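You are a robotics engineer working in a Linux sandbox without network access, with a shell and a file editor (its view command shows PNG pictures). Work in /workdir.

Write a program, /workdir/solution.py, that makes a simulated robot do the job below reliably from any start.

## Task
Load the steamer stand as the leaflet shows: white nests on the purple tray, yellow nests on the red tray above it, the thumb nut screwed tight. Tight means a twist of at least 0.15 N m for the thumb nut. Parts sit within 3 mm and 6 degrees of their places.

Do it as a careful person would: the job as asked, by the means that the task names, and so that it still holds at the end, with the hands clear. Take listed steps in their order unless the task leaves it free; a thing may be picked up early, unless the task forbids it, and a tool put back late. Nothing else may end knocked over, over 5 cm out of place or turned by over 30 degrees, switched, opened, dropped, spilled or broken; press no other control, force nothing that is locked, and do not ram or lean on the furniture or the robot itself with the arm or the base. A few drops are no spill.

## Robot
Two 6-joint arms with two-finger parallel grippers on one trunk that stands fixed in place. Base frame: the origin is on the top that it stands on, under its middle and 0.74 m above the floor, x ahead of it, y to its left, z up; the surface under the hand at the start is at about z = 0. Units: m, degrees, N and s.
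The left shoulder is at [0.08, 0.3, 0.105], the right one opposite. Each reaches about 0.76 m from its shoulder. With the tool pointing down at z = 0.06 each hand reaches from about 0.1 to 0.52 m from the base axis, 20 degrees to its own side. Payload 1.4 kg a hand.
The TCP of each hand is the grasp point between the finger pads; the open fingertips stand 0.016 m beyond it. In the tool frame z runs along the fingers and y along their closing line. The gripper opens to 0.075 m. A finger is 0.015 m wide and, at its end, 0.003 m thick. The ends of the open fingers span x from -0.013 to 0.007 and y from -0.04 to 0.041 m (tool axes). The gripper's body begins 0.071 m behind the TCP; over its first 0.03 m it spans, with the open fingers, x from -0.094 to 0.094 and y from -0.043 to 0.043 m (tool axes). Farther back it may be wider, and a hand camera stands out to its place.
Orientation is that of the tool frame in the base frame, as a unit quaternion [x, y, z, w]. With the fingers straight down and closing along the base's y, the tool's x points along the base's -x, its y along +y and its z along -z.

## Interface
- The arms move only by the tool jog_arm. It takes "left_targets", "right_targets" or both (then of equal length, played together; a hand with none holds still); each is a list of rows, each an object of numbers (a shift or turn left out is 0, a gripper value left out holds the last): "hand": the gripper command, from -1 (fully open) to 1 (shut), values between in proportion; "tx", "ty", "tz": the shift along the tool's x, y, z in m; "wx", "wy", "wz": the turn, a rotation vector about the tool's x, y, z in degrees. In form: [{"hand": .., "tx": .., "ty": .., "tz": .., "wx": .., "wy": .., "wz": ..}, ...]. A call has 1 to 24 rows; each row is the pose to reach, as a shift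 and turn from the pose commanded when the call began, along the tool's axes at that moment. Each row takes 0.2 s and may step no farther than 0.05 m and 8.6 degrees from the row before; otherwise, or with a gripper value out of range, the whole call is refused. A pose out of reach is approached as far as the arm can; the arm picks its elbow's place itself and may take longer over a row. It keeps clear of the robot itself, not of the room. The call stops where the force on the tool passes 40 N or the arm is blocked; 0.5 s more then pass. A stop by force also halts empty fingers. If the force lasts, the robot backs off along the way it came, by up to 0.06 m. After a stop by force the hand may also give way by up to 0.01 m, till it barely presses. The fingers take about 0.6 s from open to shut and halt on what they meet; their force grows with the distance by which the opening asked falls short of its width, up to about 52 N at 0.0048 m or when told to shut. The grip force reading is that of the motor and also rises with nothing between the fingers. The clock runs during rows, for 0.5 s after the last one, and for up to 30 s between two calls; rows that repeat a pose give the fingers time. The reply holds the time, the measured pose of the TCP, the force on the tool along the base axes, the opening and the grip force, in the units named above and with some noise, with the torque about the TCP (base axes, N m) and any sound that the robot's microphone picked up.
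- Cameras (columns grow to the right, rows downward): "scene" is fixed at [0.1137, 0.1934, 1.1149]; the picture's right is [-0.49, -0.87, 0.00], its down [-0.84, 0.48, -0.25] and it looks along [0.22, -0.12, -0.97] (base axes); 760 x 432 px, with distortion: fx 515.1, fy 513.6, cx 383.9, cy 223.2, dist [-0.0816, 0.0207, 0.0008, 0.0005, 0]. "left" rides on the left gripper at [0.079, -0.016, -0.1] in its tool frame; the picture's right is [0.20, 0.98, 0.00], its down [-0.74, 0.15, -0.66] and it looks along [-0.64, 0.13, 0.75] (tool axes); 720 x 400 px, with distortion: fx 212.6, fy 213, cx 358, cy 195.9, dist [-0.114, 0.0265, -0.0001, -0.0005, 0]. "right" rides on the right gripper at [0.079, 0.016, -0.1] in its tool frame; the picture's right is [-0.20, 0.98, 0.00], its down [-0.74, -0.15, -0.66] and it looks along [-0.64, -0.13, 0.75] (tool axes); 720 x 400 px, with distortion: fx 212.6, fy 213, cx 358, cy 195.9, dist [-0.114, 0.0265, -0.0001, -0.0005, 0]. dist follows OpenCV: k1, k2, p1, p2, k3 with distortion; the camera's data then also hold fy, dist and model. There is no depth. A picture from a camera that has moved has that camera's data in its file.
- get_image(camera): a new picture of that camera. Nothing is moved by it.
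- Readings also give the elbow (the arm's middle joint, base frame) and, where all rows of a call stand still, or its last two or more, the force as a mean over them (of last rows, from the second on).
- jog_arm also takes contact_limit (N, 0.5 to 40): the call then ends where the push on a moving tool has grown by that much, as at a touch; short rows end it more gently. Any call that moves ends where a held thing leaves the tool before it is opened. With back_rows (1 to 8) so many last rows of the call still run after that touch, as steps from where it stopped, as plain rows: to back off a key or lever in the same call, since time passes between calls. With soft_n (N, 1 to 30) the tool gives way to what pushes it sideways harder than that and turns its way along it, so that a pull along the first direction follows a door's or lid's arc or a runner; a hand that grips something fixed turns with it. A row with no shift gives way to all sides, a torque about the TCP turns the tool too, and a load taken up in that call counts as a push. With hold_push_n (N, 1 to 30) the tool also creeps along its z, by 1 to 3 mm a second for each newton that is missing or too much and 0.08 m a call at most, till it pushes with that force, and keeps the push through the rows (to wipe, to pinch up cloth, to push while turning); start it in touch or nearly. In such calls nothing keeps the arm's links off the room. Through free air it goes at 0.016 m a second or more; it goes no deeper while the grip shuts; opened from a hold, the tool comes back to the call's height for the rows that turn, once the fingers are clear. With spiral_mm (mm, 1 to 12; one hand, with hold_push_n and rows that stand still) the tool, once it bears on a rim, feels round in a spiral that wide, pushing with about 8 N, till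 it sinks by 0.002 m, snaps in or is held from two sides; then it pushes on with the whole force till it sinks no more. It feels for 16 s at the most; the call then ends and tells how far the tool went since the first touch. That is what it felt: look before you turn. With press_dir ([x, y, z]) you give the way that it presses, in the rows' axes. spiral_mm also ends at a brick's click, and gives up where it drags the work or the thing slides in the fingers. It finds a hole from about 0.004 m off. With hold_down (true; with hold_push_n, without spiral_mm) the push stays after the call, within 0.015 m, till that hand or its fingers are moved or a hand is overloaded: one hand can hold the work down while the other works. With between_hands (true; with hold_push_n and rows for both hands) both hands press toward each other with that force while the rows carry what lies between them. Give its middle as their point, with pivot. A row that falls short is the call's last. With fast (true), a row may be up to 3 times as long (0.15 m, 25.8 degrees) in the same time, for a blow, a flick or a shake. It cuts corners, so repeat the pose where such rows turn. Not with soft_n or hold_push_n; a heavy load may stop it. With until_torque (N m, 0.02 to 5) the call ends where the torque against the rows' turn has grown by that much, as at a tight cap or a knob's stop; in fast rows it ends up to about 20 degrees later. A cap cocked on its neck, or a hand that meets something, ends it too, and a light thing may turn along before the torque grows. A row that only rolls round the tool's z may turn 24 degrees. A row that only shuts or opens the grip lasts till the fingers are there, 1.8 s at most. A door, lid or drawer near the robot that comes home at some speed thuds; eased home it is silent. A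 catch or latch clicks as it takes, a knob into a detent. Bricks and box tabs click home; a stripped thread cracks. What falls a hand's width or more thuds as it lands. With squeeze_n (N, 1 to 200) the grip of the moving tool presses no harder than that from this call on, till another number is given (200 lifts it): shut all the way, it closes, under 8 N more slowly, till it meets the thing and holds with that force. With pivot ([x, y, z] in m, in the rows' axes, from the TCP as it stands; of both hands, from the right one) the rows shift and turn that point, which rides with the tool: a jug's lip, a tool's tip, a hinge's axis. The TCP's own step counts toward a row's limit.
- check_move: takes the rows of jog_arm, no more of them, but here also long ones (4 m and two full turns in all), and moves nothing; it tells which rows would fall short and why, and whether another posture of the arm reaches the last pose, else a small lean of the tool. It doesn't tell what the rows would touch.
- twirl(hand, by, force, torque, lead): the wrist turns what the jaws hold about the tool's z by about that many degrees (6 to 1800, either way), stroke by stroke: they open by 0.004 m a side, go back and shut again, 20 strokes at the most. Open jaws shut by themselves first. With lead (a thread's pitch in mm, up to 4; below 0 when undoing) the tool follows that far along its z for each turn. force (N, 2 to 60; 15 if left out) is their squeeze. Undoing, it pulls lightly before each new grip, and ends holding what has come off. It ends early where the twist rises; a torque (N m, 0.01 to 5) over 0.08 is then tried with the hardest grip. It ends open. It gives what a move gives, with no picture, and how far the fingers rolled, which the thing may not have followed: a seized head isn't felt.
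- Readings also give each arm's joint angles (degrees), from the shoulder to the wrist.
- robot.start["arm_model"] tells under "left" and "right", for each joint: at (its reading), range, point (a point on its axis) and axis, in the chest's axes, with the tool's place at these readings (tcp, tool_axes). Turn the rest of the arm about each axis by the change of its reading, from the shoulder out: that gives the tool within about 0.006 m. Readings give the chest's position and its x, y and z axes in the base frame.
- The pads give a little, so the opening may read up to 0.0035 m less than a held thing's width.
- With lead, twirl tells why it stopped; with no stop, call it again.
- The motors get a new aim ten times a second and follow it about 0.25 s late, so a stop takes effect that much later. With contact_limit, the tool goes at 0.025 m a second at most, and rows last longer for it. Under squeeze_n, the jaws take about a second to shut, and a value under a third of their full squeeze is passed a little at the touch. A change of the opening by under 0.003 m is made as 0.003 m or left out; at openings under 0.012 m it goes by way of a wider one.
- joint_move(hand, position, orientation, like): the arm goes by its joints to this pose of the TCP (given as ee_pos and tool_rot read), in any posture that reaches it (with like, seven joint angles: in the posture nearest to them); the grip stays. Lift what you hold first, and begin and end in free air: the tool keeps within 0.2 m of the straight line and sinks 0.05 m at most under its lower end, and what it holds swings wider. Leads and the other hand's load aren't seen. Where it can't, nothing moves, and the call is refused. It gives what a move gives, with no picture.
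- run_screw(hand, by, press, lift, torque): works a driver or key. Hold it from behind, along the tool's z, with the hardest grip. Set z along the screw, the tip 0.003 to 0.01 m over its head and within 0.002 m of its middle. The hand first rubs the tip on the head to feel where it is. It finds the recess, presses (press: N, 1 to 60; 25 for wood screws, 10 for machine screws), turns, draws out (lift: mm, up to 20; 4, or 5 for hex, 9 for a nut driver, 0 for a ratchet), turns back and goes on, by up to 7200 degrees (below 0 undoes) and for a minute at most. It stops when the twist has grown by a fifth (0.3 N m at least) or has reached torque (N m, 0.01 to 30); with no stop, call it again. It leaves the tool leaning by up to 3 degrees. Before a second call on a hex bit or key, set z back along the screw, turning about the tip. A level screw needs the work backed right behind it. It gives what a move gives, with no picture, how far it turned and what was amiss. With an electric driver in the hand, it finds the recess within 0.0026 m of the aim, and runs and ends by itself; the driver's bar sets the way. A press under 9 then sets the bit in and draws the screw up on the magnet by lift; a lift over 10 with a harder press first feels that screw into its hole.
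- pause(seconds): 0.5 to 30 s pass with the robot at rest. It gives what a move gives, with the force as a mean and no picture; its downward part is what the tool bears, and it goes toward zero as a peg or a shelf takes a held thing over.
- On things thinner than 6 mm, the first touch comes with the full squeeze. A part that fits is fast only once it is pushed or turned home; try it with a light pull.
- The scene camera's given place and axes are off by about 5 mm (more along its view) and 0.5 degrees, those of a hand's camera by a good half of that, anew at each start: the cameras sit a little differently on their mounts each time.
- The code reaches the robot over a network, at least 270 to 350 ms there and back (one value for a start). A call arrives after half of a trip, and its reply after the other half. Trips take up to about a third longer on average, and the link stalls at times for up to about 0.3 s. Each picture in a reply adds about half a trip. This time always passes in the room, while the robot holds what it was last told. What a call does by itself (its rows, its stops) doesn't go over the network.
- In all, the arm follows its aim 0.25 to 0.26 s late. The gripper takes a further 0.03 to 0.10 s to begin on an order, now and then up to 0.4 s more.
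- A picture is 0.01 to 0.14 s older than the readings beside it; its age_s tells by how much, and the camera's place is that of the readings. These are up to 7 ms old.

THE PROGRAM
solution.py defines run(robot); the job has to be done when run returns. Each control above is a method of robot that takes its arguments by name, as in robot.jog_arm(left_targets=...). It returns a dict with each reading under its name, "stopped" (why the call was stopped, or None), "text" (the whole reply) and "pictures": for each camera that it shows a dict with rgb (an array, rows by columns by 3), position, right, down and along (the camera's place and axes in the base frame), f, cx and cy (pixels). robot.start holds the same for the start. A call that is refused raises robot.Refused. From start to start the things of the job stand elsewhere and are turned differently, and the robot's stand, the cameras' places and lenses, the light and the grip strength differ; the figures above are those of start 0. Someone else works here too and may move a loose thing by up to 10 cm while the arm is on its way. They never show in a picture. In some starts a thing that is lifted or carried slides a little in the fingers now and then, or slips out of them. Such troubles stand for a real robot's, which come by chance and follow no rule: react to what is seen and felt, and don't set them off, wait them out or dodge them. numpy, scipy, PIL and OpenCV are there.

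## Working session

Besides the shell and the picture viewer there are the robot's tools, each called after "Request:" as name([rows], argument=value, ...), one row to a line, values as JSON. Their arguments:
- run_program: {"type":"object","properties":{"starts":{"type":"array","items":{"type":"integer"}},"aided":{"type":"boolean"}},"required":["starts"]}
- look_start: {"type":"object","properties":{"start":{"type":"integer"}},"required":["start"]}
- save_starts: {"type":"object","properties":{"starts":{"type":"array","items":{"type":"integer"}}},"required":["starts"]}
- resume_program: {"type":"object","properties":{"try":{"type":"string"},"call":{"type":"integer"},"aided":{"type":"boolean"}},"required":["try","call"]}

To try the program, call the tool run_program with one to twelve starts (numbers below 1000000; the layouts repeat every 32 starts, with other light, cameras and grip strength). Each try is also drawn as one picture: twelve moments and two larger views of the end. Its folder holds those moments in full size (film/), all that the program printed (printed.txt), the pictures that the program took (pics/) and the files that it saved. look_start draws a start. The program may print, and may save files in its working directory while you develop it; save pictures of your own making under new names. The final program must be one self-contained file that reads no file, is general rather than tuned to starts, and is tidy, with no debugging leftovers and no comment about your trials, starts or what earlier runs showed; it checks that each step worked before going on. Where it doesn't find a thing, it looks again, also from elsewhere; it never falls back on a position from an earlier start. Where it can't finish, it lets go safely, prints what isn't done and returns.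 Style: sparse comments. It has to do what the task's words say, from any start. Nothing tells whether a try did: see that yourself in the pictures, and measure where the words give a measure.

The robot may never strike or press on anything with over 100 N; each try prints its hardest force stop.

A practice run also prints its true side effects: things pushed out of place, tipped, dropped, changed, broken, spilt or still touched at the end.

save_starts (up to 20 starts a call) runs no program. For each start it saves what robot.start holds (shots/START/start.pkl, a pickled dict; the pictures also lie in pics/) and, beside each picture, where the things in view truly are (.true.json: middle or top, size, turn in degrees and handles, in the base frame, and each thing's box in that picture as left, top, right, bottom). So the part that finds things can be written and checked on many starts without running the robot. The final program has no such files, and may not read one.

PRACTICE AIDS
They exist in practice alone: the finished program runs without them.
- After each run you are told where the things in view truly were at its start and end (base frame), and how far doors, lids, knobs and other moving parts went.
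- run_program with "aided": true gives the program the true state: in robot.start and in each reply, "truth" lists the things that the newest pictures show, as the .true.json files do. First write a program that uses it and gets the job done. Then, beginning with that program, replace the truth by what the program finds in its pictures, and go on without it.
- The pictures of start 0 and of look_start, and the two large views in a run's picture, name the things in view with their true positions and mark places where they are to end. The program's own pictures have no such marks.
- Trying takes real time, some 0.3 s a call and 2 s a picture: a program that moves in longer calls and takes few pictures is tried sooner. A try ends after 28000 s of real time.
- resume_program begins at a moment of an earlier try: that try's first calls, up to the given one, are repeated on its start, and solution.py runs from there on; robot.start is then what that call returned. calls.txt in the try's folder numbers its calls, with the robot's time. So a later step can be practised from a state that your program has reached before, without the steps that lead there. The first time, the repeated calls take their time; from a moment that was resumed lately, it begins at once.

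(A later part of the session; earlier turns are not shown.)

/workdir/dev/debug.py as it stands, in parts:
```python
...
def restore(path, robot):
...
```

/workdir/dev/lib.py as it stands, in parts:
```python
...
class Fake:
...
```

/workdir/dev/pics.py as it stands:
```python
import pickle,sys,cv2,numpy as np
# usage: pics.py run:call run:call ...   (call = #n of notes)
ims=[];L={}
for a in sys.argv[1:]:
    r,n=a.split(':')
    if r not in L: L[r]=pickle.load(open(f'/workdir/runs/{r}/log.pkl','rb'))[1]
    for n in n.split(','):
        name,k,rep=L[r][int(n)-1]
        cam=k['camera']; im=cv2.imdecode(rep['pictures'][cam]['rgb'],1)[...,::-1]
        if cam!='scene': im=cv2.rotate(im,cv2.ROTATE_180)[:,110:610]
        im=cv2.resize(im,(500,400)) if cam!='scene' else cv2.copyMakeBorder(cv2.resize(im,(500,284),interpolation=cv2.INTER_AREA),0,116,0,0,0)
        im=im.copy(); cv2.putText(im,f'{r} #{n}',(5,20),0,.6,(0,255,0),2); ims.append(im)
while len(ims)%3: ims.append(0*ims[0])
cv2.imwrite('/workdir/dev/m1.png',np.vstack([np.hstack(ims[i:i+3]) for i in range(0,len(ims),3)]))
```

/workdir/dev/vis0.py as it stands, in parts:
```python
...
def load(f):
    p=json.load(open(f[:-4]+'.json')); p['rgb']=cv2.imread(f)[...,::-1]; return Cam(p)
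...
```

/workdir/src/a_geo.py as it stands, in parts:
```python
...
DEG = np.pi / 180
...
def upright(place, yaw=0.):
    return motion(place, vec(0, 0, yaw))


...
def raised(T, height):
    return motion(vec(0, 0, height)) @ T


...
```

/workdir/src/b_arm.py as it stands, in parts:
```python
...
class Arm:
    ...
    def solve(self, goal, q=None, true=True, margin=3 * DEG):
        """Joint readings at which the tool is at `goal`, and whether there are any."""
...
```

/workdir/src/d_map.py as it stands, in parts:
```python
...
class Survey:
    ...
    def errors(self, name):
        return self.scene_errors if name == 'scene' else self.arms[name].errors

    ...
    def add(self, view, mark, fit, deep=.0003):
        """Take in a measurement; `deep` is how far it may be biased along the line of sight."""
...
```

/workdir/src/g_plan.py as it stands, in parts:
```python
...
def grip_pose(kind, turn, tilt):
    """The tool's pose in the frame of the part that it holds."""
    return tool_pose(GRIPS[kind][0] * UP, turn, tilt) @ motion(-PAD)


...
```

Request:
run_program(starts=[15,3,27,8], aided=true)

```text
start 15: the program ran to its end; ended at 808 s after 428 calls; force stops 0; side effects: none; picture: runs/013_start15/film.png
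truly, at the start (base frame, m): steamer stand middle [0.349, 0.071, 0.074], turned -89.0 degrees; purple lined steaming tray middle [0.238, 0.325, 0.025], turned 99.0 degrees; white noodle nest middle [0.166, 0.077, 0.009], turned -69.0 degrees; white noodle nest middle [0.422, 0.284, 0.009], turned 137.0 degrees; white noodle nest middle [0.526, 0.254, 0.009], turned 87.0 degrees; white noodle nest middle [0.54, 0.351, 0.009], turned -168.0 degrees; red lined steaming tray middle [0.251, -0.176, 0.025], turned -177.0 degrees; yellow noodle nest middle [0.499, 0.053, 0.009], turned -153.0 degrees; yellow noodle nest middle [0.513, -0.054, 0.009], turned 121.0 degrees; yellow noodle nest middle [0.474, -0.201, 0.009], turned -17.0 degrees; yellow noodle nest middle [0.63, -0.246, 0.009], turned 48.0 degrees; thumb nut middle [0.144, -0.02, 0.012], turned 77.0 degrees; plunger cap middle [0.375, 0.51, 0.011], turned 90.0 degrees; stiff dough ball middle [0.265, 0.545, 0.023], turned 90.0 degrees; plunger peg middle [0.375, 0.585, 0.053], turned 90.0 degrees; stiff dough ball middle [0.265, 0.605, 0.023], turned 90.0 degrees
truly, at the end (base frame, m): steamer stand middle [0.349, 0.071, 0.074], turned -89.0 degrees; purple lined steaming tray middle [0.349, 0.071, 0.057], turned 86.0 degrees; red lined steaming tray middle [0.349, 0.071, 0.107], turned 176.0 degrees; yellow noodle nest middle [0.353, 0.128, 0.097], turned 118.0 degrees; yellow noodle nest middle [0.407, 0.068, 0.097], turned 120.0 degrees; yellow noodle nest middle [0.346, 0.014, 0.097], turned 40.0 degrees; yellow noodle nest middle [0.291, 0.074, 0.097], turned 4.0 degrees; thumb nut middle [0.144, -0.02, 0.012], turned 77.0 degrees; steamer leaflet middle [0.674, 0.041, 0.133], turned -88.0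 degrees; plunger cap middle [0.375, 0.51, 0.011], turned 90.0 degrees; stiff dough ball middle [0.265, 0.545, 0.023], turned 90.0 degrees
the stand is not to be seen; trying again
no way to bring the yellow nest to its place; trying again

start 3: the program ran to its end; ended at 793 s after 410 calls; force stops 0; side effects: none; picture: runs/013_start3/film.png
truly, at the start (base frame, m): steamer stand middle [0.345, 0.07, 0.074], turned -90.0 degrees; purple lined steaming tray middle [0.251, 0.308, 0.025], turned -27.0 degrees; white noodle nest middle [0.483, 0.11, 0.009], turned 53.0 degrees; white noodle nest middle [0.459, 0.221, 0.009], turned 120.0 degrees; white noodle nest middle [0.465, 0.353, 0.009], turned 58.0 degrees; white noodle nest middle [0.584, 0.4, 0.009], turned 173.0 degrees; red lined steaming tray middle [0.24, -0.141, 0.025], turned -173.0 degrees; yellow noodle nest middle [0.506, 0.017, 0.009], turned 91.0 degrees; yellow noodle nest middle [0.474, -0.115, 0.009], turned 114.0 degrees; yellow noodle nest middle [0.606, -0.196, 0.009], turned -67.0 degrees; yellow noodle nest middle [0.421, -0.214, 0.009], turned 101.0 degrees; thumb nut middle [0.215, 0.052, 0.012], turned 29.0 degrees; plunger cap middle [0.375, 0.51, 0.011], turned 90.0 degrees; stiff dough ball middle [0.265, 0.545, 0.023], turned 90.0 degrees; plunger peg middle [0.375, 0.585, 0.053], turned 90.0 degrees; steamer leaflet middle [0.674, 0.107, 0.133], turned -92.0 degrees
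truly, at the end (base frame, m): steamer stand middle [0.345, 0.07, 0.074], turned -90.0 degrees; purple lined steaming tray middle [0.345, 0.07, 0.057], turned -90.0 degrees; white noodle nest middle [0.346, 0.128, 0.047], turned 73.0 degrees; red lined steaming tray middle [0.345, 0.07, 0.107], turned -180.0 degrees; yellow noodle nest middle [0.345, 0.126, 0.097], turned 108.0 degrees; yellow noodle nest middle [0.345, 0.013, 0.097], turned 165.0 degrees; yellow noodle nest middle [0.404, 0.069, 0.097], turned -62.0 degrees; yellow noodle nest middle [0.288, 0.069, 0.097], turned 103.0 degrees; thumb nut middle [0.215, 0.052, 0.012], turned 29.0 degrees; steamer leaflet middle [0.674, 0.107, 0.133], turned -92.0 degrees; plunger cap middle [0.375, 0.51, 0.011], turned 90.0 degrees; stiff dough ball middle [0.265, 0.545, 0.023], turned 90.0 degrees
the stand is not to be seen; trying again

start 27: the program ran to its end; ended at 693 s after 363 calls; force stops 0; side effects: none; picture: runs/013_start27/film.png
truly, at the start (base frame, m): steamer stand middle [0.268, 0.004, 0.074], turned -100.0 degrees; purple lined steaming tray middle [0.25, 0.238, 0.025], turned -71.0 degrees; white noodle nest middle [0.41, 0.001, 0.009], turned 83.0 degrees; white noodle nest middle [0.442, 0.096, 0.009], turned 136.0 degrees; white noodle nest middle [0.431, 0.208, 0.009], turned 162.0 degrees; white noodle nest middle [0.563, 0.257, 0.009], turned 157.0 degrees; red lined steaming tray middle [0.258, -0.37, 0.025], turned 158.0 degrees; yellow noodle nest middle [0.357, -0.172, 0.009], turned 79.0 degrees; yellow noodle nest middle [0.45, -0.184, 0.009], turned 136.0 degrees; yellow noodle nest middle [0.492, -0.292, 0.009], turned 16.0 degrees; yellow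 noodle nest middle [0.614, -0.381, 0.009], turned -8.0 degrees; thumb nut middle [0.234, -0.139, 0.012], turned -82.0 degrees; plunger cap middle [0.325, 0.41, 0.011], turned 90.0 degrees; plunger peg middle [0.325, 0.485, 0.053], turned 90.0 degrees; stiff dough ball middle [0.215, 0.445, 0.023], turned 90.0 degrees; pale plunger bar middle [0.435, 0.54, 0.008], turned -91.0 degrees
truly, at the end (base frame, m): steamer stand middle [0.268, 0.004, 0.074], turned -100.0 degrees; purple lined steaming tray middle [0.269, 0.004, 0.057], turned -99.0 degrees; white noodle nest middle [0.327, -0.005, 0.047], turned 80.0 degrees; white noodle nest middle [0.26, -0.054, 0.047], turned 144.0 degrees; white noodle nest middle [0.21, 0.012, 0.047], turned -58.0 degrees; white noodle nest middle [0.278, 0.061, 0.047], turned 143.0 degrees; red lined steaming tray middle [0.269, 0.004, 0.107], turned -99.0 degrees; yellow noodle nest middle [0.327, -0.005, 0.097], turned 80.0 degrees; yellow noodle nest middle [0.212, 0.015, 0.097], turned 167.0 degrees; yellow noodle nest middle [0.259, -0.052, 0.097], turned 32.0 degrees; yellow noodle nest middle [0.278, 0.063, 0.097], turned 72.0 degrees; thumb nut middle [0.234, -0.139, 0.012], turned -82.0 degrees; stiff dough ball middle [0.215, 0.445, 0.023], turned 90.0 degrees; steamer leaflet middle [0.613, -0.019, 0.133], turned -89.0 degrees; plunger peg middle [0.325, 0.485, 0.053], turned 90.0 degrees; knurled collar middle [0.325, 0.575, 0.007], turned 90.0 degrees

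start 8: the program ran to its end; ended at 809 s after 400 calls; force stops 0; side effects: none; picture: runs/013_start8/film.png
truly, at the start (base frame, m): steamer stand middle [0.319, -0.144, 0.074], turned -89.0 degrees; purple lined steaming tray middle [0.229, 0.114, 0.025], turned 20.0 degrees; white noodle nest middle [0.467, -0.006, 0.009], turned 6.0 degrees; white noodle nest middle [0.408, 0.194, 0.009], turned -83.0 degrees; white noodle nest middle [0.49, 0.1, 0.009], turned 151.0 degrees; white noodle nest middle [0.506, 0.229, 0.009], turned 7.0 degrees; red lined steaming tray middle [0.268, -0.444, 0.025], turned 150.0 degrees; yellow noodle nest middle [0.466, -0.376, 0.009], turned 64.0 degrees; yellow noodle nest middle [0.49, -0.191, 0.009], turned 59.0 degrees; yellow noodle nest middle [0.614, -0.428, 0.009], turned -88.0 degrees; yellow noodle nest middle [0.583, -0.551, 0.009], turned -84.0 degrees; thumb nut middle [0.247, -0.268, 0.012], turned 65.0 degrees; plunger cap middle [0.375, 0.31, 0.011], turned 90.0 degrees; plunger peg middle [0.375, 0.385, 0.053], turned 90.0 degrees; stiff dough ball middle [0.265, 0.345, 0.023], turned 90.0 degrees; stiff dough ball middle [0.265, 0.405, 0.023], turned 90.0 degrees
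truly, at the end (base frame, m): steamer stand middle [0.318, -0.144, 0.074], turned -88.0 degrees; purple lined steaming tray middle [0.318, -0.144, 0.057], turned -2.0 degrees; white noodle nest middle [0.377, -0.146, 0.047], turned -51.0 degrees; white noodle nest middle [0.318, -0.202, 0.047], turned -68.0 degrees; white noodle nest middle [0.261, -0.142, 0.047], turned 114.0 degrees; white noodle nest middle [0.319, -0.086, 0.047], turned -66.0 degrees; red lined steaming tray middle [0.319, -0.144, 0.107], turned 178.0 degrees; yellow noodle nest middle [0.377, -0.146, 0.097], turned 101.0 degrees; yellow noodle nest middle [0.49, -0.191, 0.009], turned 59.0 degrees; yellow noodle nest middle [0.614, -0.428, 0.009], turned -88.0 degrees; yellow noodle nest middle [0.583, -0.551, 0.009], turned -84.0 degrees; thumb nut middle [0.247, -0.268, 0.012], turned 65.0 degrees; stiff dough ball middle [0.265, 0.465, 0.023], turned 90.0 degrees; steamer leaflet middle [0.662, -0.088, 0.133], turned -94.0 degrees; stiff dough ball middle [0.265, 0.405, 0.023], turned 90.0 degrees; stiff dough ball middle [0.265, 0.345, 0.023], turned 90.0 degrees
the purple tray sticks on the post; trying again
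the stand is not to be seen; trying again
the right arm cannot reach there; trying again
the right arm cannot reach there; trying again
the right arm cannot reach there; trying again
the right arm cannot reach there
 line 1795, in run
    c.persist(c.advance, 4)
    ~~~~~~~~~^^^^^^^^^^^^^^
  File "solution.py", line 1597, in persist
    raise Trouble('too much went wrong')
<run_path>.Trouble: too much went wrong
```

```bash
cd /workdir
for s in 15 3 27 8; do echo == $s; grep -n "CHECKPOINT\|TROUBLE\|  ! " runs/013_start$s/notes.txt | cut -c1-260; done; grep -h "NEST" runs/013_start*/notes.txt | cut -c1-75 | awk 'NR%2==0' | head -40
```

```text
== 15
83: 121.4 #51 CHECKPOINT calibrated after call 51
138: 213.4 #101 CHECKPOINT purple after call 101
271: 409.7 #218 CHECKPOINT white after call 218
291: 440.1 #236 TROUBLE the stand is not to be seen ['                ~~~~~~~~~~~^^^^^^^^^^^^^^^^^^^^^^', '    self.study_stand(arm)', '  File "solution.py", line 1522, in study_stand']
361: 538.3 #289 CHECKPOINT red after call 289
464: 685.8 #371 TROUBLE no way to bring the yellow nest to its place ['                ~~~~~~~~~~~^^^^^^^^^^^^^^^^^^^^^^', '    arm, part, grip, seat = self.plan(self.loose(kind), self.seats_for(kind))', '  File "solution.py", line 1315, in plan']
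526: 807.3 #428 CHECKPOINT yellow after call 428
== 3
81: 121.3 #50 CHECKPOINT calibrated after call 50
135: 204.3 #91 CHECKPOINT purple after call 91
280: 403.1 #200 CHECKPOINT white after call 200
300: 430.6 #218 TROUBLE the stand is not to be seen ['                ~~~~~~~~~~~^^^^^^^^^^^^^^^^^^^^^^', '    self.study_stand(arm)', '  File "solution.py", line 1522, in study_stand']
366: 528.4 #268 CHECKPOINT red after call 268
533: 792.3 #410 CHECKPOINT yellow after call 410
== 27
82: 127.3 #53 CHECKPOINT calibrated after call 53
136: 212.7 #98 CHECKPOINT purple after call 98
281: 415.5 #208 CHECKPOINT white after call 208
337: 499.7 #250 CHECKPOINT red after call 250
473: 692.8 #363 CHECKPOINT yellow after call 363
== 8
82: 125.2 #51 CHECKPOINT calibrated after call 51
150: 240.9 #110 TROUBLE the purple tray sticks on the post ['    return step()', '    self.seat_tray(arm, seat)', '  File "solution.py", line 1569, in seat_tray']
230: 375.0 #172 CHECKPOINT purple after call 172
368: 621.7 #303 CHECKPOINT white after call 303
388: 648.6 #321 TROUBLE the stand is not to be seen ['                ~~~~~~~~~~~^^^^^^^^^^^^^^^^^^^^^^', '    self.study_stand(arm)', '  File "solution.py", line 1522, in study_stand']
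453: 733.8 #365 CHECKPOINT red after call 365
492: 789.2 #393 TROUBLE the right arm cannot reach there ['    ~~~~~~~~~~~~~^^^^^^^^^^^^^^^^^^^^^^^^^^^^^^^^^^^^^^^^^^^', '    self.travel(arm, self.posture(arm, part.pose @ offset), width)', '  File "solution.py", line 1362, in posture']
508: 808.1 #400 TROUBLE the right arm cannot reach there ['    ~~~~~~~~~^^^^^^^^^^^^^^^^^^^^^^^^^^^^^^^^', '    self.follow(self.line(goal), speed, width, free)', '  File "solution.py", line 325, in line']
509: 808.1 #400 TROUBLE the right arm cannot reach there ['    ~~~~~~~~~^^^^^^^^^^^^^^^^^^^^^^^^^^^^^^^^^^^^^^^^^^^', '    self.follow(self.line(goal), speed, width, free)', '  File "solution.py", line 325, in line']
510: 808.1 #400 TROUBLE the right arm cannot reach there ['    ~~~~~~~~~^^^^^^^^^^^^^^^^^^^^^^^^^^^^^^^^^^^^^^^^^^^', '    self.follow(self.line(goal), speed, width, free)', '  File "solution.py", line 325, in line']
 307.9 #154 NEST 89 90 [0.03 0.47 0.5 ] lean 1.1 TRUE [0.346, 0.013, 0.047]
 409.7 #218 NEST 85 90 [-0.67 -0.26  0.11] lean 1.9 TRUE [0.291, 0.074, 0.0
 414.2 #221 NEST 86 90 [ 0.12 -0.1  -0.07] lean 1.0 TRUE [0.346, 0.013, 0.0
 414.2 #221 NEST 66 69 [-0.29 -0.11 -0.1 ] lean 0.5 TRUE [0.291, 0.074, 0.0
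 465.1 #246 NEST 47 54 [-0.48 -2.24  0.02] lean 2.7 TRUE [0.346, 0.013, 0.0
 465.1 #246 NEST 83 90 [-0.36 -0.81 -0.15] lean 1.4 TRUE [0.291, 0.074, 0.0
 477.7 #255 NEST 54 58 [ 0.16 -1.53 -0.04] lean 1.4 TRUE [0.346, 0.013, 0.0
 477.7 #255 NEST 81 90 [-0.16  0.03 -0.01] lean 1.4 TRUE [0.291, 0.074, 0.0
 641.1 #346 NEST 55 68 [-1.62  0.19  1.33] lean 3.8 TRUE [0.408, 0.068, 0.0
 807.3 #428 NEST 83 90 [ 0.32 -0.21  1.83] lean 1.7 TRUE [0.353, 0.128, 0.0
 321.2 #154 NEST 83 83 [-0.02 -0.45  0.42] lean 1.2 TRUE [0.327, -0.005, 0.
 415.5 #208 NEST 82 90 [-0.63  0.6   0.22] lean 1.8 TRUE [0.278, 0.061, 0.0
 435.4 #214 NEST 82 90 [1.07 0.31 0.49] lean 2.2 TRUE [0.327, -0.005, 0.047
 435.4 #214 NEST 34 52 [-2.51 -1.08 -0.27] lean 7.7 TRUE [0.278, 0.061, 0.0
 440.4 #217 NEST 89 90 [ 1.17 -0.42  0.53] lean 1.7 TRUE [0.327, -0.005, 0.
 440.4 #217 NEST 28 54 [-0.99 -3.4   0.38] lean 7.7 TRUE [0.278, 0.061, 0.0
 598.6 #305 NEST 58 68 [-2.25 -0.61  0.71] lean 2.9 TRUE [0.278, 0.063, 0.0
 692.8 #363 NEST 81 90 [-1.55 -0.5   1.32] lean 1.6 TRUE [0.259, -0.052, 0.
 299.4 #145 NEST 88 90 [-0.05 -0.78  0.47] lean 0.8 TRUE [0.346, 0.01, 0.04
 403.1 #200 NEST 84 90 [-0.43  0.59  0.25] lean 1.8 TRUE [0.346, 0.128, 0.0
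 416.6 #209 NEST 43 44 [-0.29 -2.27  0.18] lean 0.8 TRUE [0.346, 0.01, 0.04
 416.6 #209 NEST 66 71 [-0.07  0.92  0.09] lean 0.7 TRUE [0.346, 0.128, 0.0
 456.6 #228 NEST 52 53 [-0.65 -1.98  0.16] lean 0.7 TRUE [0.346, 0.01, 0.04
 456.6 #228 NEST 62 69 [0.09 0.7  0.07] lean 0.6 TRUE [0.346, 0.128, 0.047]
 464.9 #234 NEST 43 52 [ 0.28 -1.29  0.22] lean 4.1 TRUE [0.346, 0.01, 0.04
 464.9 #234 NEST 77 90 [0.33 0.34 0.06] lean 1.9 TRUE [0.346, 0.128, 0.047]
 629.7 #324 NEST 77 90 [-0.36 -0.53  0.94] lean 1.8 TRUE [0.288, 0.069, 0.0
 727.5 #378 NEST 48 56 [-0.47 -4.02  1.89] lean 3.8 TRUE [0.346, 0.128, 0.0
 432.6 #203 NEST 77 81 [-0.11  0.04  0.16] lean 0.8 TRUE [0.378, -0.144, 0.
 551.7 #269 NEST 84 90 [0.89 0.9  0.14] lean 1.9 TRUE [0.319, -0.086, 0.047
 630.8 #309 NEST 83 90 [1.06 0.31 0.34] lean 2.5 TRUE [0.377, -0.146, 0.047
 630.8 #309 NEST 39 49 [-0.86  3.49  0.21] lean 2.1 TRUE [0.319, -0.086, 0.
 674.3 #331 NEST 84 90 [ 0.77 -0.34  0.13] lean 2.3 TRUE [0.377, -0.146, 0.
 674.3 #331 NEST 41 55 [-1.7  -1.89  0.38] lean 2.1 TRUE [0.319, -0.086, 0.
 678.8 #334 NEST 71 79 [0.7  0.1  0.14] lean 2.7 TRUE [0.377, -0.146, 0.047
 678.8 #334 NEST 22 39 [-3.23 -0.84 -0.5 ] lean 5.1 TRUE [0.319, -0.086, 0.
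 782.6 #391 NEST 70 90 [-1.52 -1.57  2.35] lean 3.3 TRUE [0.377, -0.146, 0.
```

```bash
cd /workdir && grep -h " down \|settled" runs/013_start8/notes.txt | cut -c1-190 | head -24; echo; grep -h " down " runs/013_start15/notes.txt | cut -c1-190
```

```text
 199.6 #87 settled 1.1
 202.4 #89 down 0.138 [ 0.58  0.65 -4.09  0.34  0.41  0.2 ] [1.3, -0.9, 0.1] TRUE [0.319, -0.144, 0.074] err [-7.65 -3.09 -0.17] yaw -89/-0 tilt 0
 205.5 #91 down 0.115 [ 0.52 -0.79 11.29 -1.18 -0.6   0.04] [0.9, -1.5, 4.2] TRUE [0.319, -0.144, 0.074] err [-7.65 -3.09 -0.17] yaw -89/-0 tilt 0
 207.7 #93 down 0.115 [ 0.36 -0.62 10.91 -1.08 -0.54  0.03] [-0.8, 1.2, 1.7] TRUE [0.319, -0.144, 0.074] err [-7.65 -3.09 -0.17] yaw -89/-0 tilt 0
 213.5 #96 down 0.115 [ 0.25  0.02 10.4  -1.1  -0.31  6.85] [-1.7, 3.4, -0.6] TRUE [0.319, -0.144, 0.074] err [-7.65 -3.09 -0.17] yaw -89/-0 tilt 0
 215.8 #98 down 0.115 [ 0.36  0.22 10.19 -1.05 -0.28  6.85] [-2.5, 3.8, -0.3] TRUE [0.319, -0.144, 0.074] err [-7.65 -3.09 -0.17] yaw -89/-0 tilt 0
 223.3 #101 down 0.115 [ 0.32  0.63  4.35 -0.42  0.46 -3.61] [1.1, -2.3, 2.7] TRUE [0.319, -0.144, 0.074] err [-7.65 -3.09 -0.17] yaw -89/-0 tilt 0
 226.0 #103 down 0.115 [-0.18  0.25  4.31 -0.35  0.77 -3.71] [-1.4, 0.1, -0.4] TRUE [0.319, -0.144, 0.074] err [-7.65 -3.09 -0.17] yaw -89/-0 tilt 0
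 234.2 #106 down 0.115 [ 0.37  0.55 -1.81 -0.03 -0.42  8.94] [0.9, 0.4, -0.6] TRUE [0.319, -0.144, 0.074] err [-7.65 -3.09 -0.17] yaw -89/-0 tilt 0
 237.6 #108 down 0.073 [ 0.03  0.87 37.67  1.09  0.55  8.4 ] [-1.2, 1.8, 10.1] TRUE [0.319, -0.144, 0.074] err [-7.65 -3.09 -0.17] yaw -89/-0 tilt 0
 240.9 #110 down 0.073 [-0.01  0.94 37.29  0.83  0.53  8.69] [-1.5, 3.4, 8.1] TRUE [0.319, -0.144, 0.074] err [-7.65 -3.09 -0.17] yaw -89/-0 tilt 0
 346.8 #156 settled 0.6
 349.9 #158 down 0.138 [ 0.67  0.63 -4.42  0.55  0.23 -0.01] [0.4, -1.8, -0.9] TRUE [0.318, -0.144, 0.074] err [-6.28 -2.23 -0.14] yaw -88/0 tilt 0
 353.4 #160 down 0.115 [ 0.17  1.06 10.38 -0.84 -0.67  0.18] [-0.3, -0.9, 4.4] TRUE [0.318, -0.144, 0.074] err [-6.28 -2.23 -0.14] yaw -88/0 tilt 0
 355.8 #162 down 0.115 [ 0.31  1.1  10.26 -0.77 -0.64  0.18] [-1.8, 2.7, 0.2] TRUE [0.318, -0.144, 0.074] err [-6.28 -2.23 -0.14] yaw -88/0 tilt 0
 361.8 #165 down 0.115 [-0.2   0.98 -4.83  0.4   0.57  7.07] [1.8, -4.3, 1.4] TRUE [0.318, -0.144, 0.074] err [-6.28 -2.23 -0.14] yaw -88/0 tilt 0
 365.7 #167 down 0.073 [ 0.55  1.42 -5.17  0.47  0.25  7.21] [0.7, -0.2, -1.0] TRUE [0.318, -0.144, 0.074] err [-6.28 -2.23 -0.14] yaw -88/0 tilt 0
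 368.9 #169 down 0.031 [ 0.93  0.49  2.55 -0.06 -0.07  7.2 ] [0.7, -1.2, 1.8] TRUE [0.318, -0.144, 0.074] err [-6.28 -2.23 -0.14] yaw -88/0 tilt 0
 426.7 #199 settled 0.8
 480.6 #231 settled 1.2
 545.8 #265 settled 0.9
 613.2 #298 settled 1.2
 718.9 #354 settled 0.8
 721.4 #356 down 0.138 [ 0.4  -0.76 -0.78  0.   -0.18 -0.15] [1.6, 1.1, 0.1] TRUE [0.318, -0.144, 0.057] err [-4.91 -2.18 -0.02] yaw -2/-2 tilt 0

 195.7 #90 down 0.138 [ 0.16  1.72 -3.82  0.33  0.35  0.21] [-1.0, -0.9, -2.0] TRUE [0.349, 0.071, 0.074] err [ 4.44  1.01 -0.51] yaw -89/0 tilt 0
 198.6 #92 down 0.115 [ 0.35 -0.59  9.73 -0.76 -0.74 -0.21] [-0.6, 0.1, 4.6] TRUE [0.349, 0.071, 0.074] err [ 4.44  1.01 -0.51] yaw -89/0 tilt 0
 200.9 #94 down 0.115 [-0.07  0.82 -0.58  0.05  0.39  0.14] [0.3, 0.2, -1.0] TRUE [0.349, 0.071, 0.074] err [ 4.44  1.01 -0.51] yaw -89/0 tilt 0
 204.4 #96 down 0.073 [-0.34  0.58 -0.81  0.14  0.45  0.24] [-0.8, 0.3, -0.5] TRUE [0.349, 0.071, 0.074] err [ 4.44  1.01 -0.51] yaw -89/0 tilt 0
 208.3 #98 down 0.031 [-0.03  0.88  2.21  0.04  0.09 -3.02] [-0.4, -1.0, 0.3] TRUE [0.349, 0.071, 0.074] err [ 4.44  1.01 -0.51] yaw -89/0 tilt 0
 526.0 #280 down 0.138 [ 0.35  2.39 -0.8   0.2  -0.06  0.19] [1.3, -0.3, 0.3] TRUE [0.349, 0.071, 0.057] err [ 4.55 -0.16  0.1 ] yaw 86/-4 tilt 0
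 528.9 #282 down 0.115 [-0.62 -0.25  1.84 -0.3   0.08  0.1 ] [-0.9, -0.2, -0.5] TRUE [0.349, 0.071, 0.057] err [ 4.55 -0.16  0.1 ] yaw 86/-4 tilt 0
 531.5 #284 down 0.098 [-0.89 -0.41 -0.97  0.14  0.08  0.03] [-0.3, 0.1, -0.5] TRUE [0.349, 0.071, 0.057] err [ 4.55 -0.16  0.1 ] yaw 86/-4 tilt 0
 534.0 #286 down 0.081 [-0.25  0.53  1.31  0.03 -0.07 -0.07] [-0.9, 0.5, -0.2] TRUE [0.349, 0.071, 0.057] err [ 4.55 -0.16  0.1 ] yaw 86/-4 tilt 0
```

```bash
cd /workdir && grep -h "votes\|square" runs/013_start*/notes.txt | cut -c1-150; sed -n 281,300p runs/013_start3/notes.txt | cut -c1-150; sed -n 478,492p runs/013_start8/notes.txt | cut -c1-170
```

```text
 132.4 #55 votes 1 6.2
 137.8 #58 votes 83 6.5
 141.8 #61 votes 0 5.0
 141.8 #61 stand TRUE [0.349, 0.071, 0.074] err [ 4.59  1.25 -0.32] yaw -89/-0 tilt 0 square 89
 140.5 #57 votes 4 4.4
 145.3 #60 votes 63 4.6
 150.2 #63 votes 85 4.4
 150.2 #63 stand TRUE [0.268, 0.004, 0.074] err [ 2.08 -0.31 -0.19] yaw -100/-0 tilt 0 square 81
 132.6 #54 votes 0 5.6
 138.0 #57 votes 0 5.5
 145.0 #60 votes 9 6.1
 145.0 #60 stand TRUE [0.345, 0.07, 0.074] err [ 2.73  2.7  -0.29] yaw -90/-0 tilt 0 square 0
 137.6 #55 votes 87 5.3
 142.7 #58 votes 89 4.8
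 148.7 #61 votes 79 5.1
 148.7 #61 stand TRUE [0.319, -0.144, 0.074] err [-5.52 -2.28 -0.02] yaw -89/-0 tilt 0 square 88
 296.7 #130 votes 89 3.7
 301.5 #133 votes 83 5.4
 305.9 #136 votes 86 4.2
 305.9 #136 stand TRUE [0.318, -0.144, 0.074] err [-6.98 -1.97 -0.1 ] yaw -88/-0 tilt 0 square 83
 403.1 #200 plan red [[2.7]] [[8.3]] 0 0
 403.1 #200 chosen left tilt 20 cost 2.7 [ 0.24 -0.14  0.  ] -> [0.35 0.07 0.08]
 403.1 #200 travel left 12 gap 30.1
 407.9 #203 match left purple 67 132 [0.22 1.17 0.07] [0.13 0.24 0.01] False
 407.9 #203 travel left 19 gap 33.1
 412.2 #206 match left purple 64 130 [0.51 1.48 0.04] [ 0.51 -0.06  0.17] False
 412.2 #206 travel left 8 gap 36.8
 416.6 #209 match left purple 63 104 [ 0.55  0.61 -0.08] [ 0.2  -0.    0.07] True
 416.6 #209 measured left purple off 0.8 sightings 1 TRUE [0.345, 0.07, 0.057] err [4.16 2.22 0.04] yaw -90/0 tilt 0
 416.6 #209 NEST 83 90 [ 1.36 -0.32  0.12] lean 1.0 TRUE [0.404, 0.07, 0.047] err [ 3.16  2.33 -0.27] yaw 13/0 tilt 0 TRUE [0.345, 0.07, 0.057] err [4
 416.6 #209 NEST 43 44 [-0.29 -2.27  0.18] lean 0.8 TRUE [0.346, 0.01, 0.047] err [ 3.26  4.23 -0.26] yaw -7/0 tilt 0 TRUE [0.345, 0.07, 0.057] err [4
 416.6 #209 NEST 85 90 [-0.66 -1.03  0.18] lean 1.9 TRUE [0.287, 0.068, 0.047] err [ 4.16  4.12 -0.24] yaw -25/0 tilt 0 TRUE [0.345, 0.07, 0.057] err 
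 416.6 #209 NEST 66 71 [-0.07  0.92  0.09] lean 0.7 TRUE [0.346, 0.128, 0.047] err [ 3.05  2.23 -0.25] yaw 73/0 tilt 0 TRUE [0.345, 0.07, 0.057] err [
 416.6 #209 travel left 20 gap 36.9
 422.2 #212 match left purple 58 120 [-0.26  0.48  0.5 ] [-0.16 -0.09  0.06] False
 422.2 #212 travel left 9 gap 37.4
 426.5 #215 match left purple 56 105 [-0.56  0.66  0.19] [-0.06  0.15  0.07] False
 426.5 #215 travel left 13 gap 29.1
 430.6 #218 match left purple 52 114 [-0.26  0.1   0.44] [-0.2  -0.17  0.12] False
 430.6 #218 TROUBLE the stand is not to be seen ['                ~~~~~~~~~~~^^^^^^^^^^^^^^^^^^^^^^', '    self.study_stand(arm)', '  File "solution.p
 772.6 #385 match right red 138 164 [0.08 0.2  0.26] [-0.03 -0.07 -0.09] True
 772.6 #385 measured right red off 0.2 sightings 2 TRUE [0.319, -0.144, 0.107] err [-6.09 -1.24  0.13] yaw 178/88 tilt 0
 772.6 #385 hold yellow [58, 60, 32] 67 [-0.3   0.09  0.06] [ 1.16 -0.32  0.  ]
 772.6 #385    held TRUE [0.377, -0.147, 0.105] err [-6.64 -1.75  0.39] yaw 101/28 tilt 0 lean 0.4 pad [ 0.27  0.24 16.15]
 776.5 #387 settled 1.0
 779.0 #388 lowered [-0.82 -0.13  0.2 ] [-2.4, -0.8, 0.2]
 782.6 #391 match right red 143 173 [-0.36  0.34 -0.32] [ 0.37 -0.02  0.15] True
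 782.6 #391 measured right red off 0.5 sightings 3 TRUE [0.319, -0.144, 0.107] err [-6.19 -1.34  0.08] yaw 178/88 tilt 0
 782.6 #391 NEST 70 90 [-1.52 -1.57  2.35] lean 3.3 TRUE [0.377, -0.146, 0.097] err [-6.23 -1.34 -0.23] yaw 101/88 tilt 0 TRUE [0.319, -0.144, 0.107] err [-6.19 -1.34  0.
 782.6 #391 plan yellow [[1.5, 1.4, 1.5], [1.1, 1.0, 1.1], [2.1, 2.1, 2.3]] [[6.8, 6.8, 7.0], [6.6, 6.6, 6.8], [8.1, 8.1, 8.3]] 1 1
 782.6 #391 chosen right tilt 25 cost 1.0 [ 0.61 -0.43  0.  ] -> [ 0.25 -0.14  0.09]
 782.6 #391 travel right 68 gap 16.5
 789.2 #393 match right yellow 90 90 [-0.35 -1.42  2.93] [ 0.15  0.99 -0.  ] True
 789.2 #393 measured right yellow off 6.2 sightings 1 TRUE [0.614, -0.428, 0.009] err [ 1.52 -1.92  0.13] yaw -88/-0 tilt 0
 789.2 #393 TROUBLE the right arm cannot reach there ['    ~~~~~~~~~~~~~^^^^^^^^^^^^^^^^^^^^^^^^^^^^^^^^^^^^^^^^^^^', '    self.travel(arm, self.posture(arm, part.pose @ 
```

```bash
cd /workdir && python dev/pics.py 013_start3:203,212,218 013_start8:55,58,61
```

```text
(no output)
```

View /workdir/dev/m1.png

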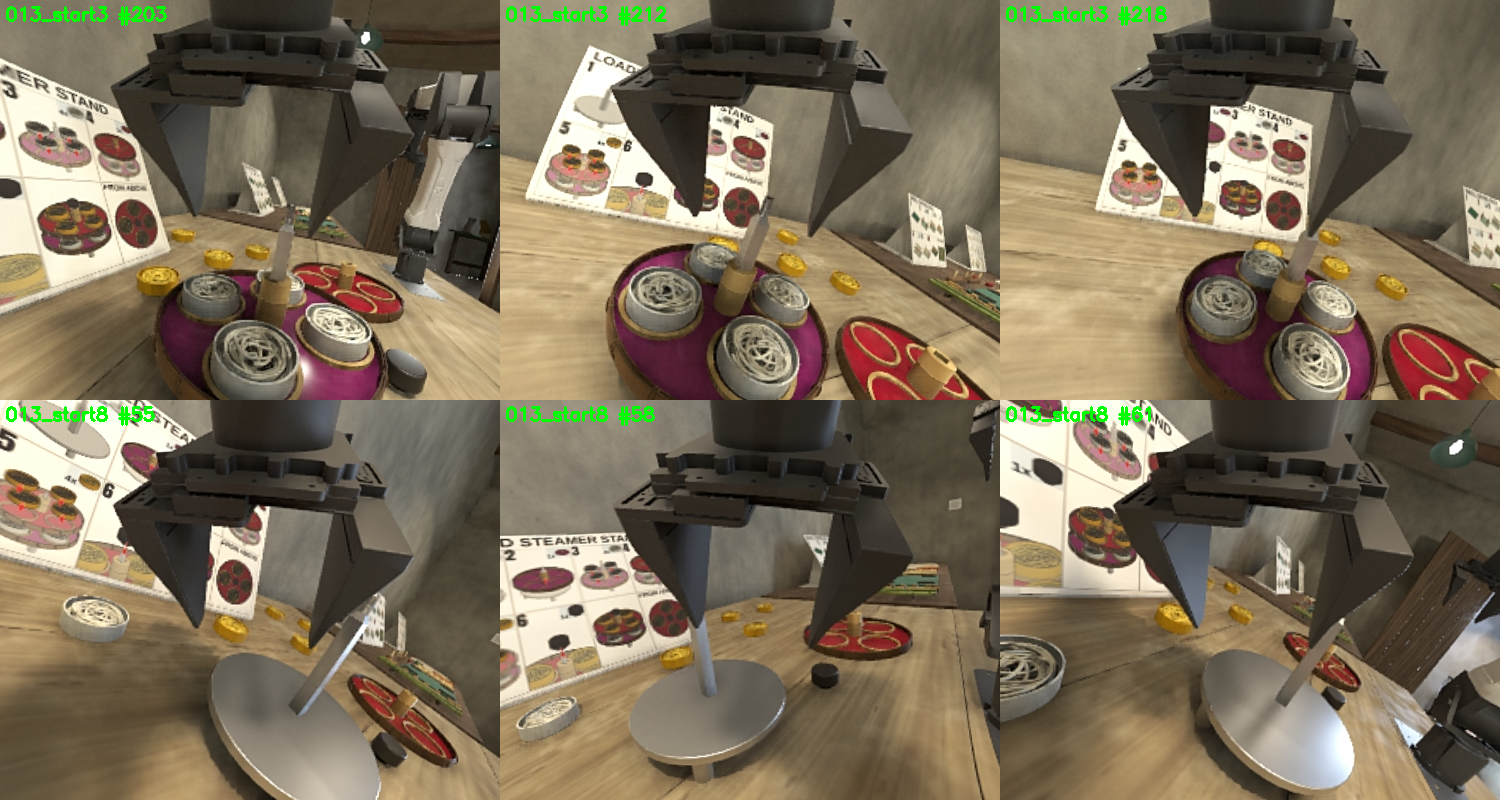

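```bash
cd /workdir && cat > /tmp/t.py <<'EOF'
exec(open('/workdir/dev/lib.py').read())
st=pickle.load(open('/workdir/runs/013_start8/log.pkl','rb'))[0]
c=restore('/workdir/runs/013_start8/state_red.pkl',Fake(st))
a=c.arms['right']; print(a.low/DEG,a.high/DEG,a.errors[:6]/DEG)
for p in ([.61,-.43,0],[.6155,-.43,0]):
  for tilt in (20,25,30,35):
    for h in (0,.04):
        T=raised(upright(np.array(p))@grip_pose('yellow',-10*DEG,tilt*DEG),h)
        q,ok=a.solve(T,margin=DEG); print(p,tilt,h,q/DEG,ok)
EOF
python /tmp/t.py; sed -n 493,508p runs/013_start8/notes.txt | cut -c1-150
```

```text
[-148.  -88.    2.  -88.    2. -118.] [173. 118. 175.  88. 178. 118.] [-0.75  0.44 -0.34  3.06 -2.79  3.47]
[0.61, -0.43, 0] 20 0 [-12.07  73.99   9.13  73.38  91.9   -6.23] False
[0.61, -0.43, 0] 20 0.04 [-12.06  57.46  34.65  64.4   91.9   -6.22] False
[0.61, -0.43, 0] 25 0 [-12.16  56.74  43.94  50.82  91.62  -6.22] True
[0.61, -0.43, 0] 25 0.04 [-12.15  60.24  28.08  63.2   91.63  -6.21] True
[0.61, -0.43, 0] 30 0 [-12.25  49.43  58.88  38.19  91.34  -6.18] True
[0.61, -0.43, 0] 30 0.04 [-12.24  49.35  49.92  47.23  91.35  -6.17] True
[0.61, -0.43, 0] 35 0 [-12.34  44.17  70.14  27.2   91.06  -6.12] True
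[0.61, -0.43, 0] 35 0.04 [-12.33  42.91  63.15  35.45  91.06  -6.12] True
[0.6155, -0.43, 0] 20 0 [-11.94  74.19   9.08  73.22  91.94  -6.1 ] False
[0.6155, -0.43, 0] 20 0.04 [-11.94  57.67  34.65  64.17  91.94  -6.1 ] False
[0.6155, -0.43, 0] 25 0 [-12.02  59.18  39.33  52.98  91.68  -6.09] True
[0.6155, -0.43, 0] 25 0.04 [-12.02  67.67  13.34  70.52  91.68  -6.09] False
[0.6155, -0.43, 0] 30 0 [-12.11  51.09  55.87  39.53  91.41  -6.06] True
[0.6155, -0.43, 0] 30 0.04 [-12.1   51.38  46.26  48.86  91.41  -6.05] True
[0.6155, -0.43, 0] 35 0 [-12.2   45.55  67.72  28.23  91.14  -6.  ] True
[0.6155, -0.43, 0] 35 0.04 [-12.19  44.45  60.48  36.56  91.14  -6.  ] True
 789.2 #393 travel right 98 gap 40.8
 797.6 #396 match scene red 243 264 [-0.29 -0.87 -1.02] [0.16 0.23 0.16] True
 797.6 #396 measured scene red off 0.9 sightings 4 TRUE [0.319, -0.144, 0.107] err [-4.69 -1.81  0.1 ] yaw 178/88 tilt 0
 797.6 #396 found scene yellow 1.00 TRUE [0.583, -0.551, 0.009] err [-5. -3.  0.] yaw -84/0 tilt 0
 797.6 #396 found scene yellow 1.00 TRUE [0.614, -0.428, 0.009] err [-4. -4.  0.] yaw -88/0 tilt 0
 797.6 #396 found scene yellow 1.00 TRUE [0.49, -0.191, 0.009] err [-2. -3.  0.] yaw 59/0 tilt 0
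 797.6 #396 plan yellow [[1.6, 1.4, 1.5], [1.1, 1.0, 1.1], [2.2, 2.2, 2.4]] [[6.8, 6.8, 7.0], [6.6, 6.6, 6.8], [8.1, 8.1, 8.3]] 1 1
 797.6 #396 chosen right tilt 25 cost 1.0 [ 0.61 -0.43  0.  ] -> [ 0.26 -0.14  0.09]
 797.6 #396 travel right 98 gap 30.6
 805.1 #398 match right yellow 88 90 [-2.17 -1.48  1.89] [-0.03  1.32 -0.  ] True
 805.1 #398 measured right yellow off 1.9 sightings 1 TRUE [0.614, -0.428, 0.009] err [-0.5  -3.35  0.11] yaw -88/-0 tilt 0
 805.1 #398 travel right 13 gap 28.9
 808.1 #400 match right yellow 18 90 [-1.69  0.25  0.82] [-0.46 -0.26  0.  ] False
 808.1 #400 match right yellow 89 90 [-2.21  3.03  4.75] [0.43 1.07 0.  ] True
 808.1 #400 measured right yellow off 7.8 sightings 1 TRUE [0.614, -0.428, 0.009] err [11.75 -5.66  0.27] yaw -88/-0 tilt 0
 808.1 #400 TROUBLE the right arm cannot reach there ['    ~~~~~~~~~^^^^^^^^^^^^^^^^^^^^^^^^^^^^^^^^', '    self.follow(self.line(goal), speed, width,
```

```bash
cd /workdir && grep -h "lowered" runs/013_start*/notes.txt | cut -c14-90 | paste - - ; grep -h "NEST" runs/013_start*/notes.txt | python -c "
import sys,re,numpy as np
seen=set()
for l in sys.stdin:
    m=re.findall(r'TRUE \[([^\]]*)\]',l); a,b=[np.array(eval(x)) for x in m]
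    k=tuple(a)
    if k in seen: continue
    seen.add(k); print('%.1f/%d'%((np.hypot(*(a-b)[:2])-.058)*1000,a[2]*1000),end=' ')
"; grep -h "held TRUE" runs/013_start*/notes.txt | awk -F'lean' '{print $2}' | awk '{print $1}' | sort -n | tail -5 | paste -s
```

```text
owered [-0.46 -0.02  1.71] [-2.7, 0.5, 0.7]	owered [-0.04 -0.17  0.88] [-0.5, -0.1, -0.4]
owered [-0.7   0.16  0.63] [1.0, -0.3, 1.0]	owered [-0.64 -0.44  0.81] [0.1, -0.2, 0.4]
owered [-0.27 -0.17  0.03] [-2.9, -2.8, -0.6]	owered [0.11 0.31 0.12] [-1.8, -1.8, -1.9]
owered [ 0.7  -0.16 -0.08] [-0.3, -1.0, -0.5]	owered [-1.98 -4.01  0.71] [-1.3, -0.5, -1.3]
owered [ 0.53 -0.04  1.49] [-0.4, -0.2, 0.7]	owered [0.33 0.6  1.03] [-1.4, 1.1, 0.6]
owered [-0.98 -0.52  0.47] [-1.0, 0.5, 0.9]	owered [1.02 0.52 0.23] [-1.4, 2.4, -1.2]
owered [-0.41  0.03  0.14] [-1.5, 1.8, -0.8]	owered [-0.27 -0.22 -0.33] [-2.1, -1.5, -0.4]
owered [-0.31  0.42  0.72] [0.2, -0.9, -1.7]	owered [-0.09 -0.   -0.39] [0.2, 0.8, 1.6]
owered [ 0.51 -0.39 -0.68] [0.9, 0.8, -0.3]	owered [ 0.52 -0.58  0.41] [-0.1, -0.2, -0.1]
owered [-0.12  0.01  0.61] [-1.3, 1.0, 0.8]	owered [-0.19 -0.62  0.83] [-0.9, 0.4, 2.6]
owered [-0.11 -0.38  0.72] [-2.2, 1.0, 0.8]	owered [-0.73  0.63 -0.33] [0.1, 0.0, 0.6]
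owered [ 0.38  0.04 -0.41] [-1.7, -1.5, -1.7]	owered [ 0.72 -0.31  0.85] [2.8, 3.5, 2.4]
owered [-1.4  -0.97  0.66] [0.7, 0.2, 0.0]	owered [-0.23  1.67  1.05] [-2.8, 1.3, 0.0]
owered [0.73 0.02 1.44] [-1.9, -0.3, -0.9]	owered [-0.22  0.07  0.82] [-0.8, -1.2, 0.1]
owered [0.57 1.28 1.37] [-0.6, -1.9, 0.9]	owered [-0.33 -0.55  0.26] [-1.1, 2.0, -0.8]
owered [0.84 1.51 1.19] [-2.0, -0.6, 1.7]	owered [-0.82 -0.13  0.2 ] [-2.4, -0.8, 0.2]
0.1/47 0.1/47 -0.9/47 0.1/47 -0.9/97 1.1/97 0.1/97 -0.9/97 1.5/47 0.7/47 0.7/47 -0.3/47 0.7/97 1.7/97 0.1/97 -1.1/97 1.0/47 2.0/47 0.0/47 0.0/47 -1.0/96 -1.0/96 2.0/97 0.0/97 -2.0/97 1.0/47 -1.0/47 0.0/47 0.0/47 1.0/47 -1.0/47 0.0/97 1.4	1.4	1.4	2.0	2.1
```

```bash
cd /workdir && sed -n 462,526p runs/013_start15/notes.txt | grep -v "match\|travel" | cut -c1-170
```

```text
 685.8 #371 NEST 62 90 [-1.9   0.01  0.98] lean 1.7 TRUE [0.291, 0.074, 0.097] err [ 5.29  0.64 -0.36] yaw 4/-4 tilt 0 TRUE [0.349, 0.071, 0.107] err [ 5.15 -0.29 -0.03] 
 685.8 #371 plan yellow [[inf]] [[inf]] 0 0
 685.8 #371 TROUBLE no way to bring the yellow nest to its place ['                ~~~~~~~~~~~^^^^^^^^^^^^^^^^^^^^^^', '    arm, part, grip, seat = self.plan(self.loose(k
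 697.3 #374 measured scene red off 0.8 sightings 5 TRUE [0.349, 0.071, 0.107] err [ 3.88  0.73 -0.03] yaw 177/-4 tilt 0
 697.3 #374 found scene yellow 0.87 TRUE [0.499, 0.053, 0.009] err [ 7. -1.  0.] yaw -153/0 tilt 0
 697.3 #374 found scene nut 0.83 TRUE [0.144, -0.02, 0.012] err [3. 3. 0.] yaw 77/0 tilt 0
 697.3 #374 plan yellow [[13.5]] [[13.3]] 0 0
 697.3 #374 chosen right tilt 50 cost 9.0 [0.51 0.05 0.  ] -> [ 0.32 -0.09  0.  ]
 714.3 #379 measured right yellow off 2.9 sightings 1 TRUE [0.499, 0.053, 0.009] err [ 4.67 -1.41 -0.3 ] yaw -153/0 tilt 0
 717.9 #381 measured right yellow off 2.3 sightings 2 TRUE [0.499, 0.053, 0.009] err [ 4.21 -0.77 -0.54] yaw -153/0 tilt 0
 720.4 #383 measured right yellow off 3.5 sightings 3 TRUE [0.499, 0.053, 0.009] err [ 3.9  -0.25 -0.65] yaw -153/0 tilt 0
 729.8 #388 gripped yellow width 55.1 5.3
 729.8 #389 hold yellow [70] 75 [ 0.43 -2.02 -0.24] [-0.05 -0.26 -0.  ]
 729.8 #389    held TRUE [0.502, 0.053, 0.009] err [ 2.81  0.5  -0.88] yaw -153/101 tilt 0 lean 0.4 pad [ 0.14 -1.47 17.34]
 732.8 #391 hold yellow [65, 27, 16] 75 [ 0.28  0.01 -0.17] [ 0.15 -0.23  0.  ]
 732.8 #391    held TRUE [0.503, 0.054, 0.046] err [ 3.49 -0.15 -0.23] yaw -153/100 tilt 0 lean 0.8 pad [ 0.14 -1.47 17.34]
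 738.2 #393 hold yellow [72, 71, 9] 75 [ 0.29  0.07 -0.13] [ 0.58 -0.17  0.  ]
 738.2 #393    held TRUE [0.316, -0.093, 0.048] err [ 2.22  0.64 -0.31] yaw 147/40 tilt 1 lean 0.4 pad [ 0.14 -1.47 17.34]
 743.5 #395 lowered [-1.98 -4.01  0.71] [-1.3, -0.5, -1.3]
 747.2 #398 measured right yellow off 1.3 sightings 1 TRUE [0.317, -0.096, 0.009] err [0.32 0.01 0.18] yaw 147/40 tilt 0
 747.2 #398 plan yellow [[1.1]] [[6.8]] 0 0
 747.2 #398 chosen left tilt 10 cost 1.1 [ 0.32 -0.1   0.  ] -> [0.36 0.13 0.09]
 766.6 #403 measured left yellow off 3.0 sightings 2 TRUE [0.317, -0.096, 0.009] err [ 2.79  1.64 -0.09] yaw 147/40 tilt 0
 769.6 #405 measured left yellow off 2.6 sightings 3 TRUE [0.317, -0.096, 0.009] err [1.37 0.78 0.12] yaw 147/40 tilt 0
 772.0 #407 measured left yellow off 1.2 sightings 4 TRUE [0.317, -0.096, 0.009] err [1.02 0.63 0.19] yaw 147/40 tilt 0
 774.3 #409 measured left yellow off 1.5 sightings 5 TRUE [0.317, -0.096, 0.009] err [0.82 0.56 0.23] yaw 147/40 tilt 0
 777.3 #410 gripped yellow width 55.1 6.9
 777.3 #411 hold yellow [65] 71 [-0.28 -0.63  0.07] [-0.    0.35  0.  ]
 777.3 #411    held TRUE [0.317, -0.096, 0.009] err [0.19 0.33 0.3 ] yaw 147/-50 tilt 0 lean 0.5 pad [ 0.35 -0.01 15.21]
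 780.1 #413 hold yellow [64, 64, 34] 72 [-0.06  0.03 -0.07] [-0.4   0.13  0.  ]
 780.1 #413    held TRUE [0.317, -0.097, 0.045] err [ 1.31  1.26 -0.1 ] yaw 147/-50 tilt 0 lean 0.2 pad [ 0.35 -0.01 15.21]
 785.6 #415 measured left red off 0.4 sightings 1 TRUE [0.349, 0.071, 0.107] err [2.91 0.51 0.05] yaw 177/-4 tilt 0
 788.6 #417 measured left red off 0.3 sightings 2 TRUE [0.349, 0.071, 0.107] err [2.9  0.63 0.06] yaw 177/-4 tilt 0
 788.6 #417 hold yellow [61, 61, 56] 72 [-0.72 -0.55 -4.72] [-0.94 -0.14 -0.  ]
 788.6 #417    held TRUE [0.351, 0.128, 0.119] err [3.71 2.73 1.03] yaw 118/-79 tilt 1 lean 0.9 pad [ 1.1   0.18 19.83]
 790.9 #419 measured left red off 0.6 sightings 3 TRUE [0.349, 0.071, 0.107] err [2.66 0.54 0.12] yaw 177/-4 tilt 0
 790.9 #419 hold yellow [61, 62, 38] 71 [-0.24 -0.09  0.6 ] [-0.54 -0.63  0.  ]
 790.9 #419    held TRUE [0.352, 0.128, 0.104] err [2.51 1.77 1.65] yaw 118/-79 tilt 0 lean 0.2 pad [ 1.13  0.2  19.89]
 796.5 #422 settled 0.7
 803.8 #425 lowered [ 0.53 -0.04  1.49] [-0.4, -0.2, 0.7]
 807.3 #428 measured left red off 1.0 sightings 4 TRUE [0.349, 0.071, 0.107] err [2.44 0.43 0.17] yaw 176/-4 tilt 0
 807.3 #428 NEST 83 90 [ 0.32 -0.21  1.83] lean 1.7 TRUE [0.353, 0.128, 0.097] err [ 2.7   1.28 -0.11] yaw 118/-4 tilt 0 TRUE [0.349, 0.071, 0.107] err [2.44 0.43 0.17] y
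 807.3 #428 CHECKPOINT yellow after call 428
```

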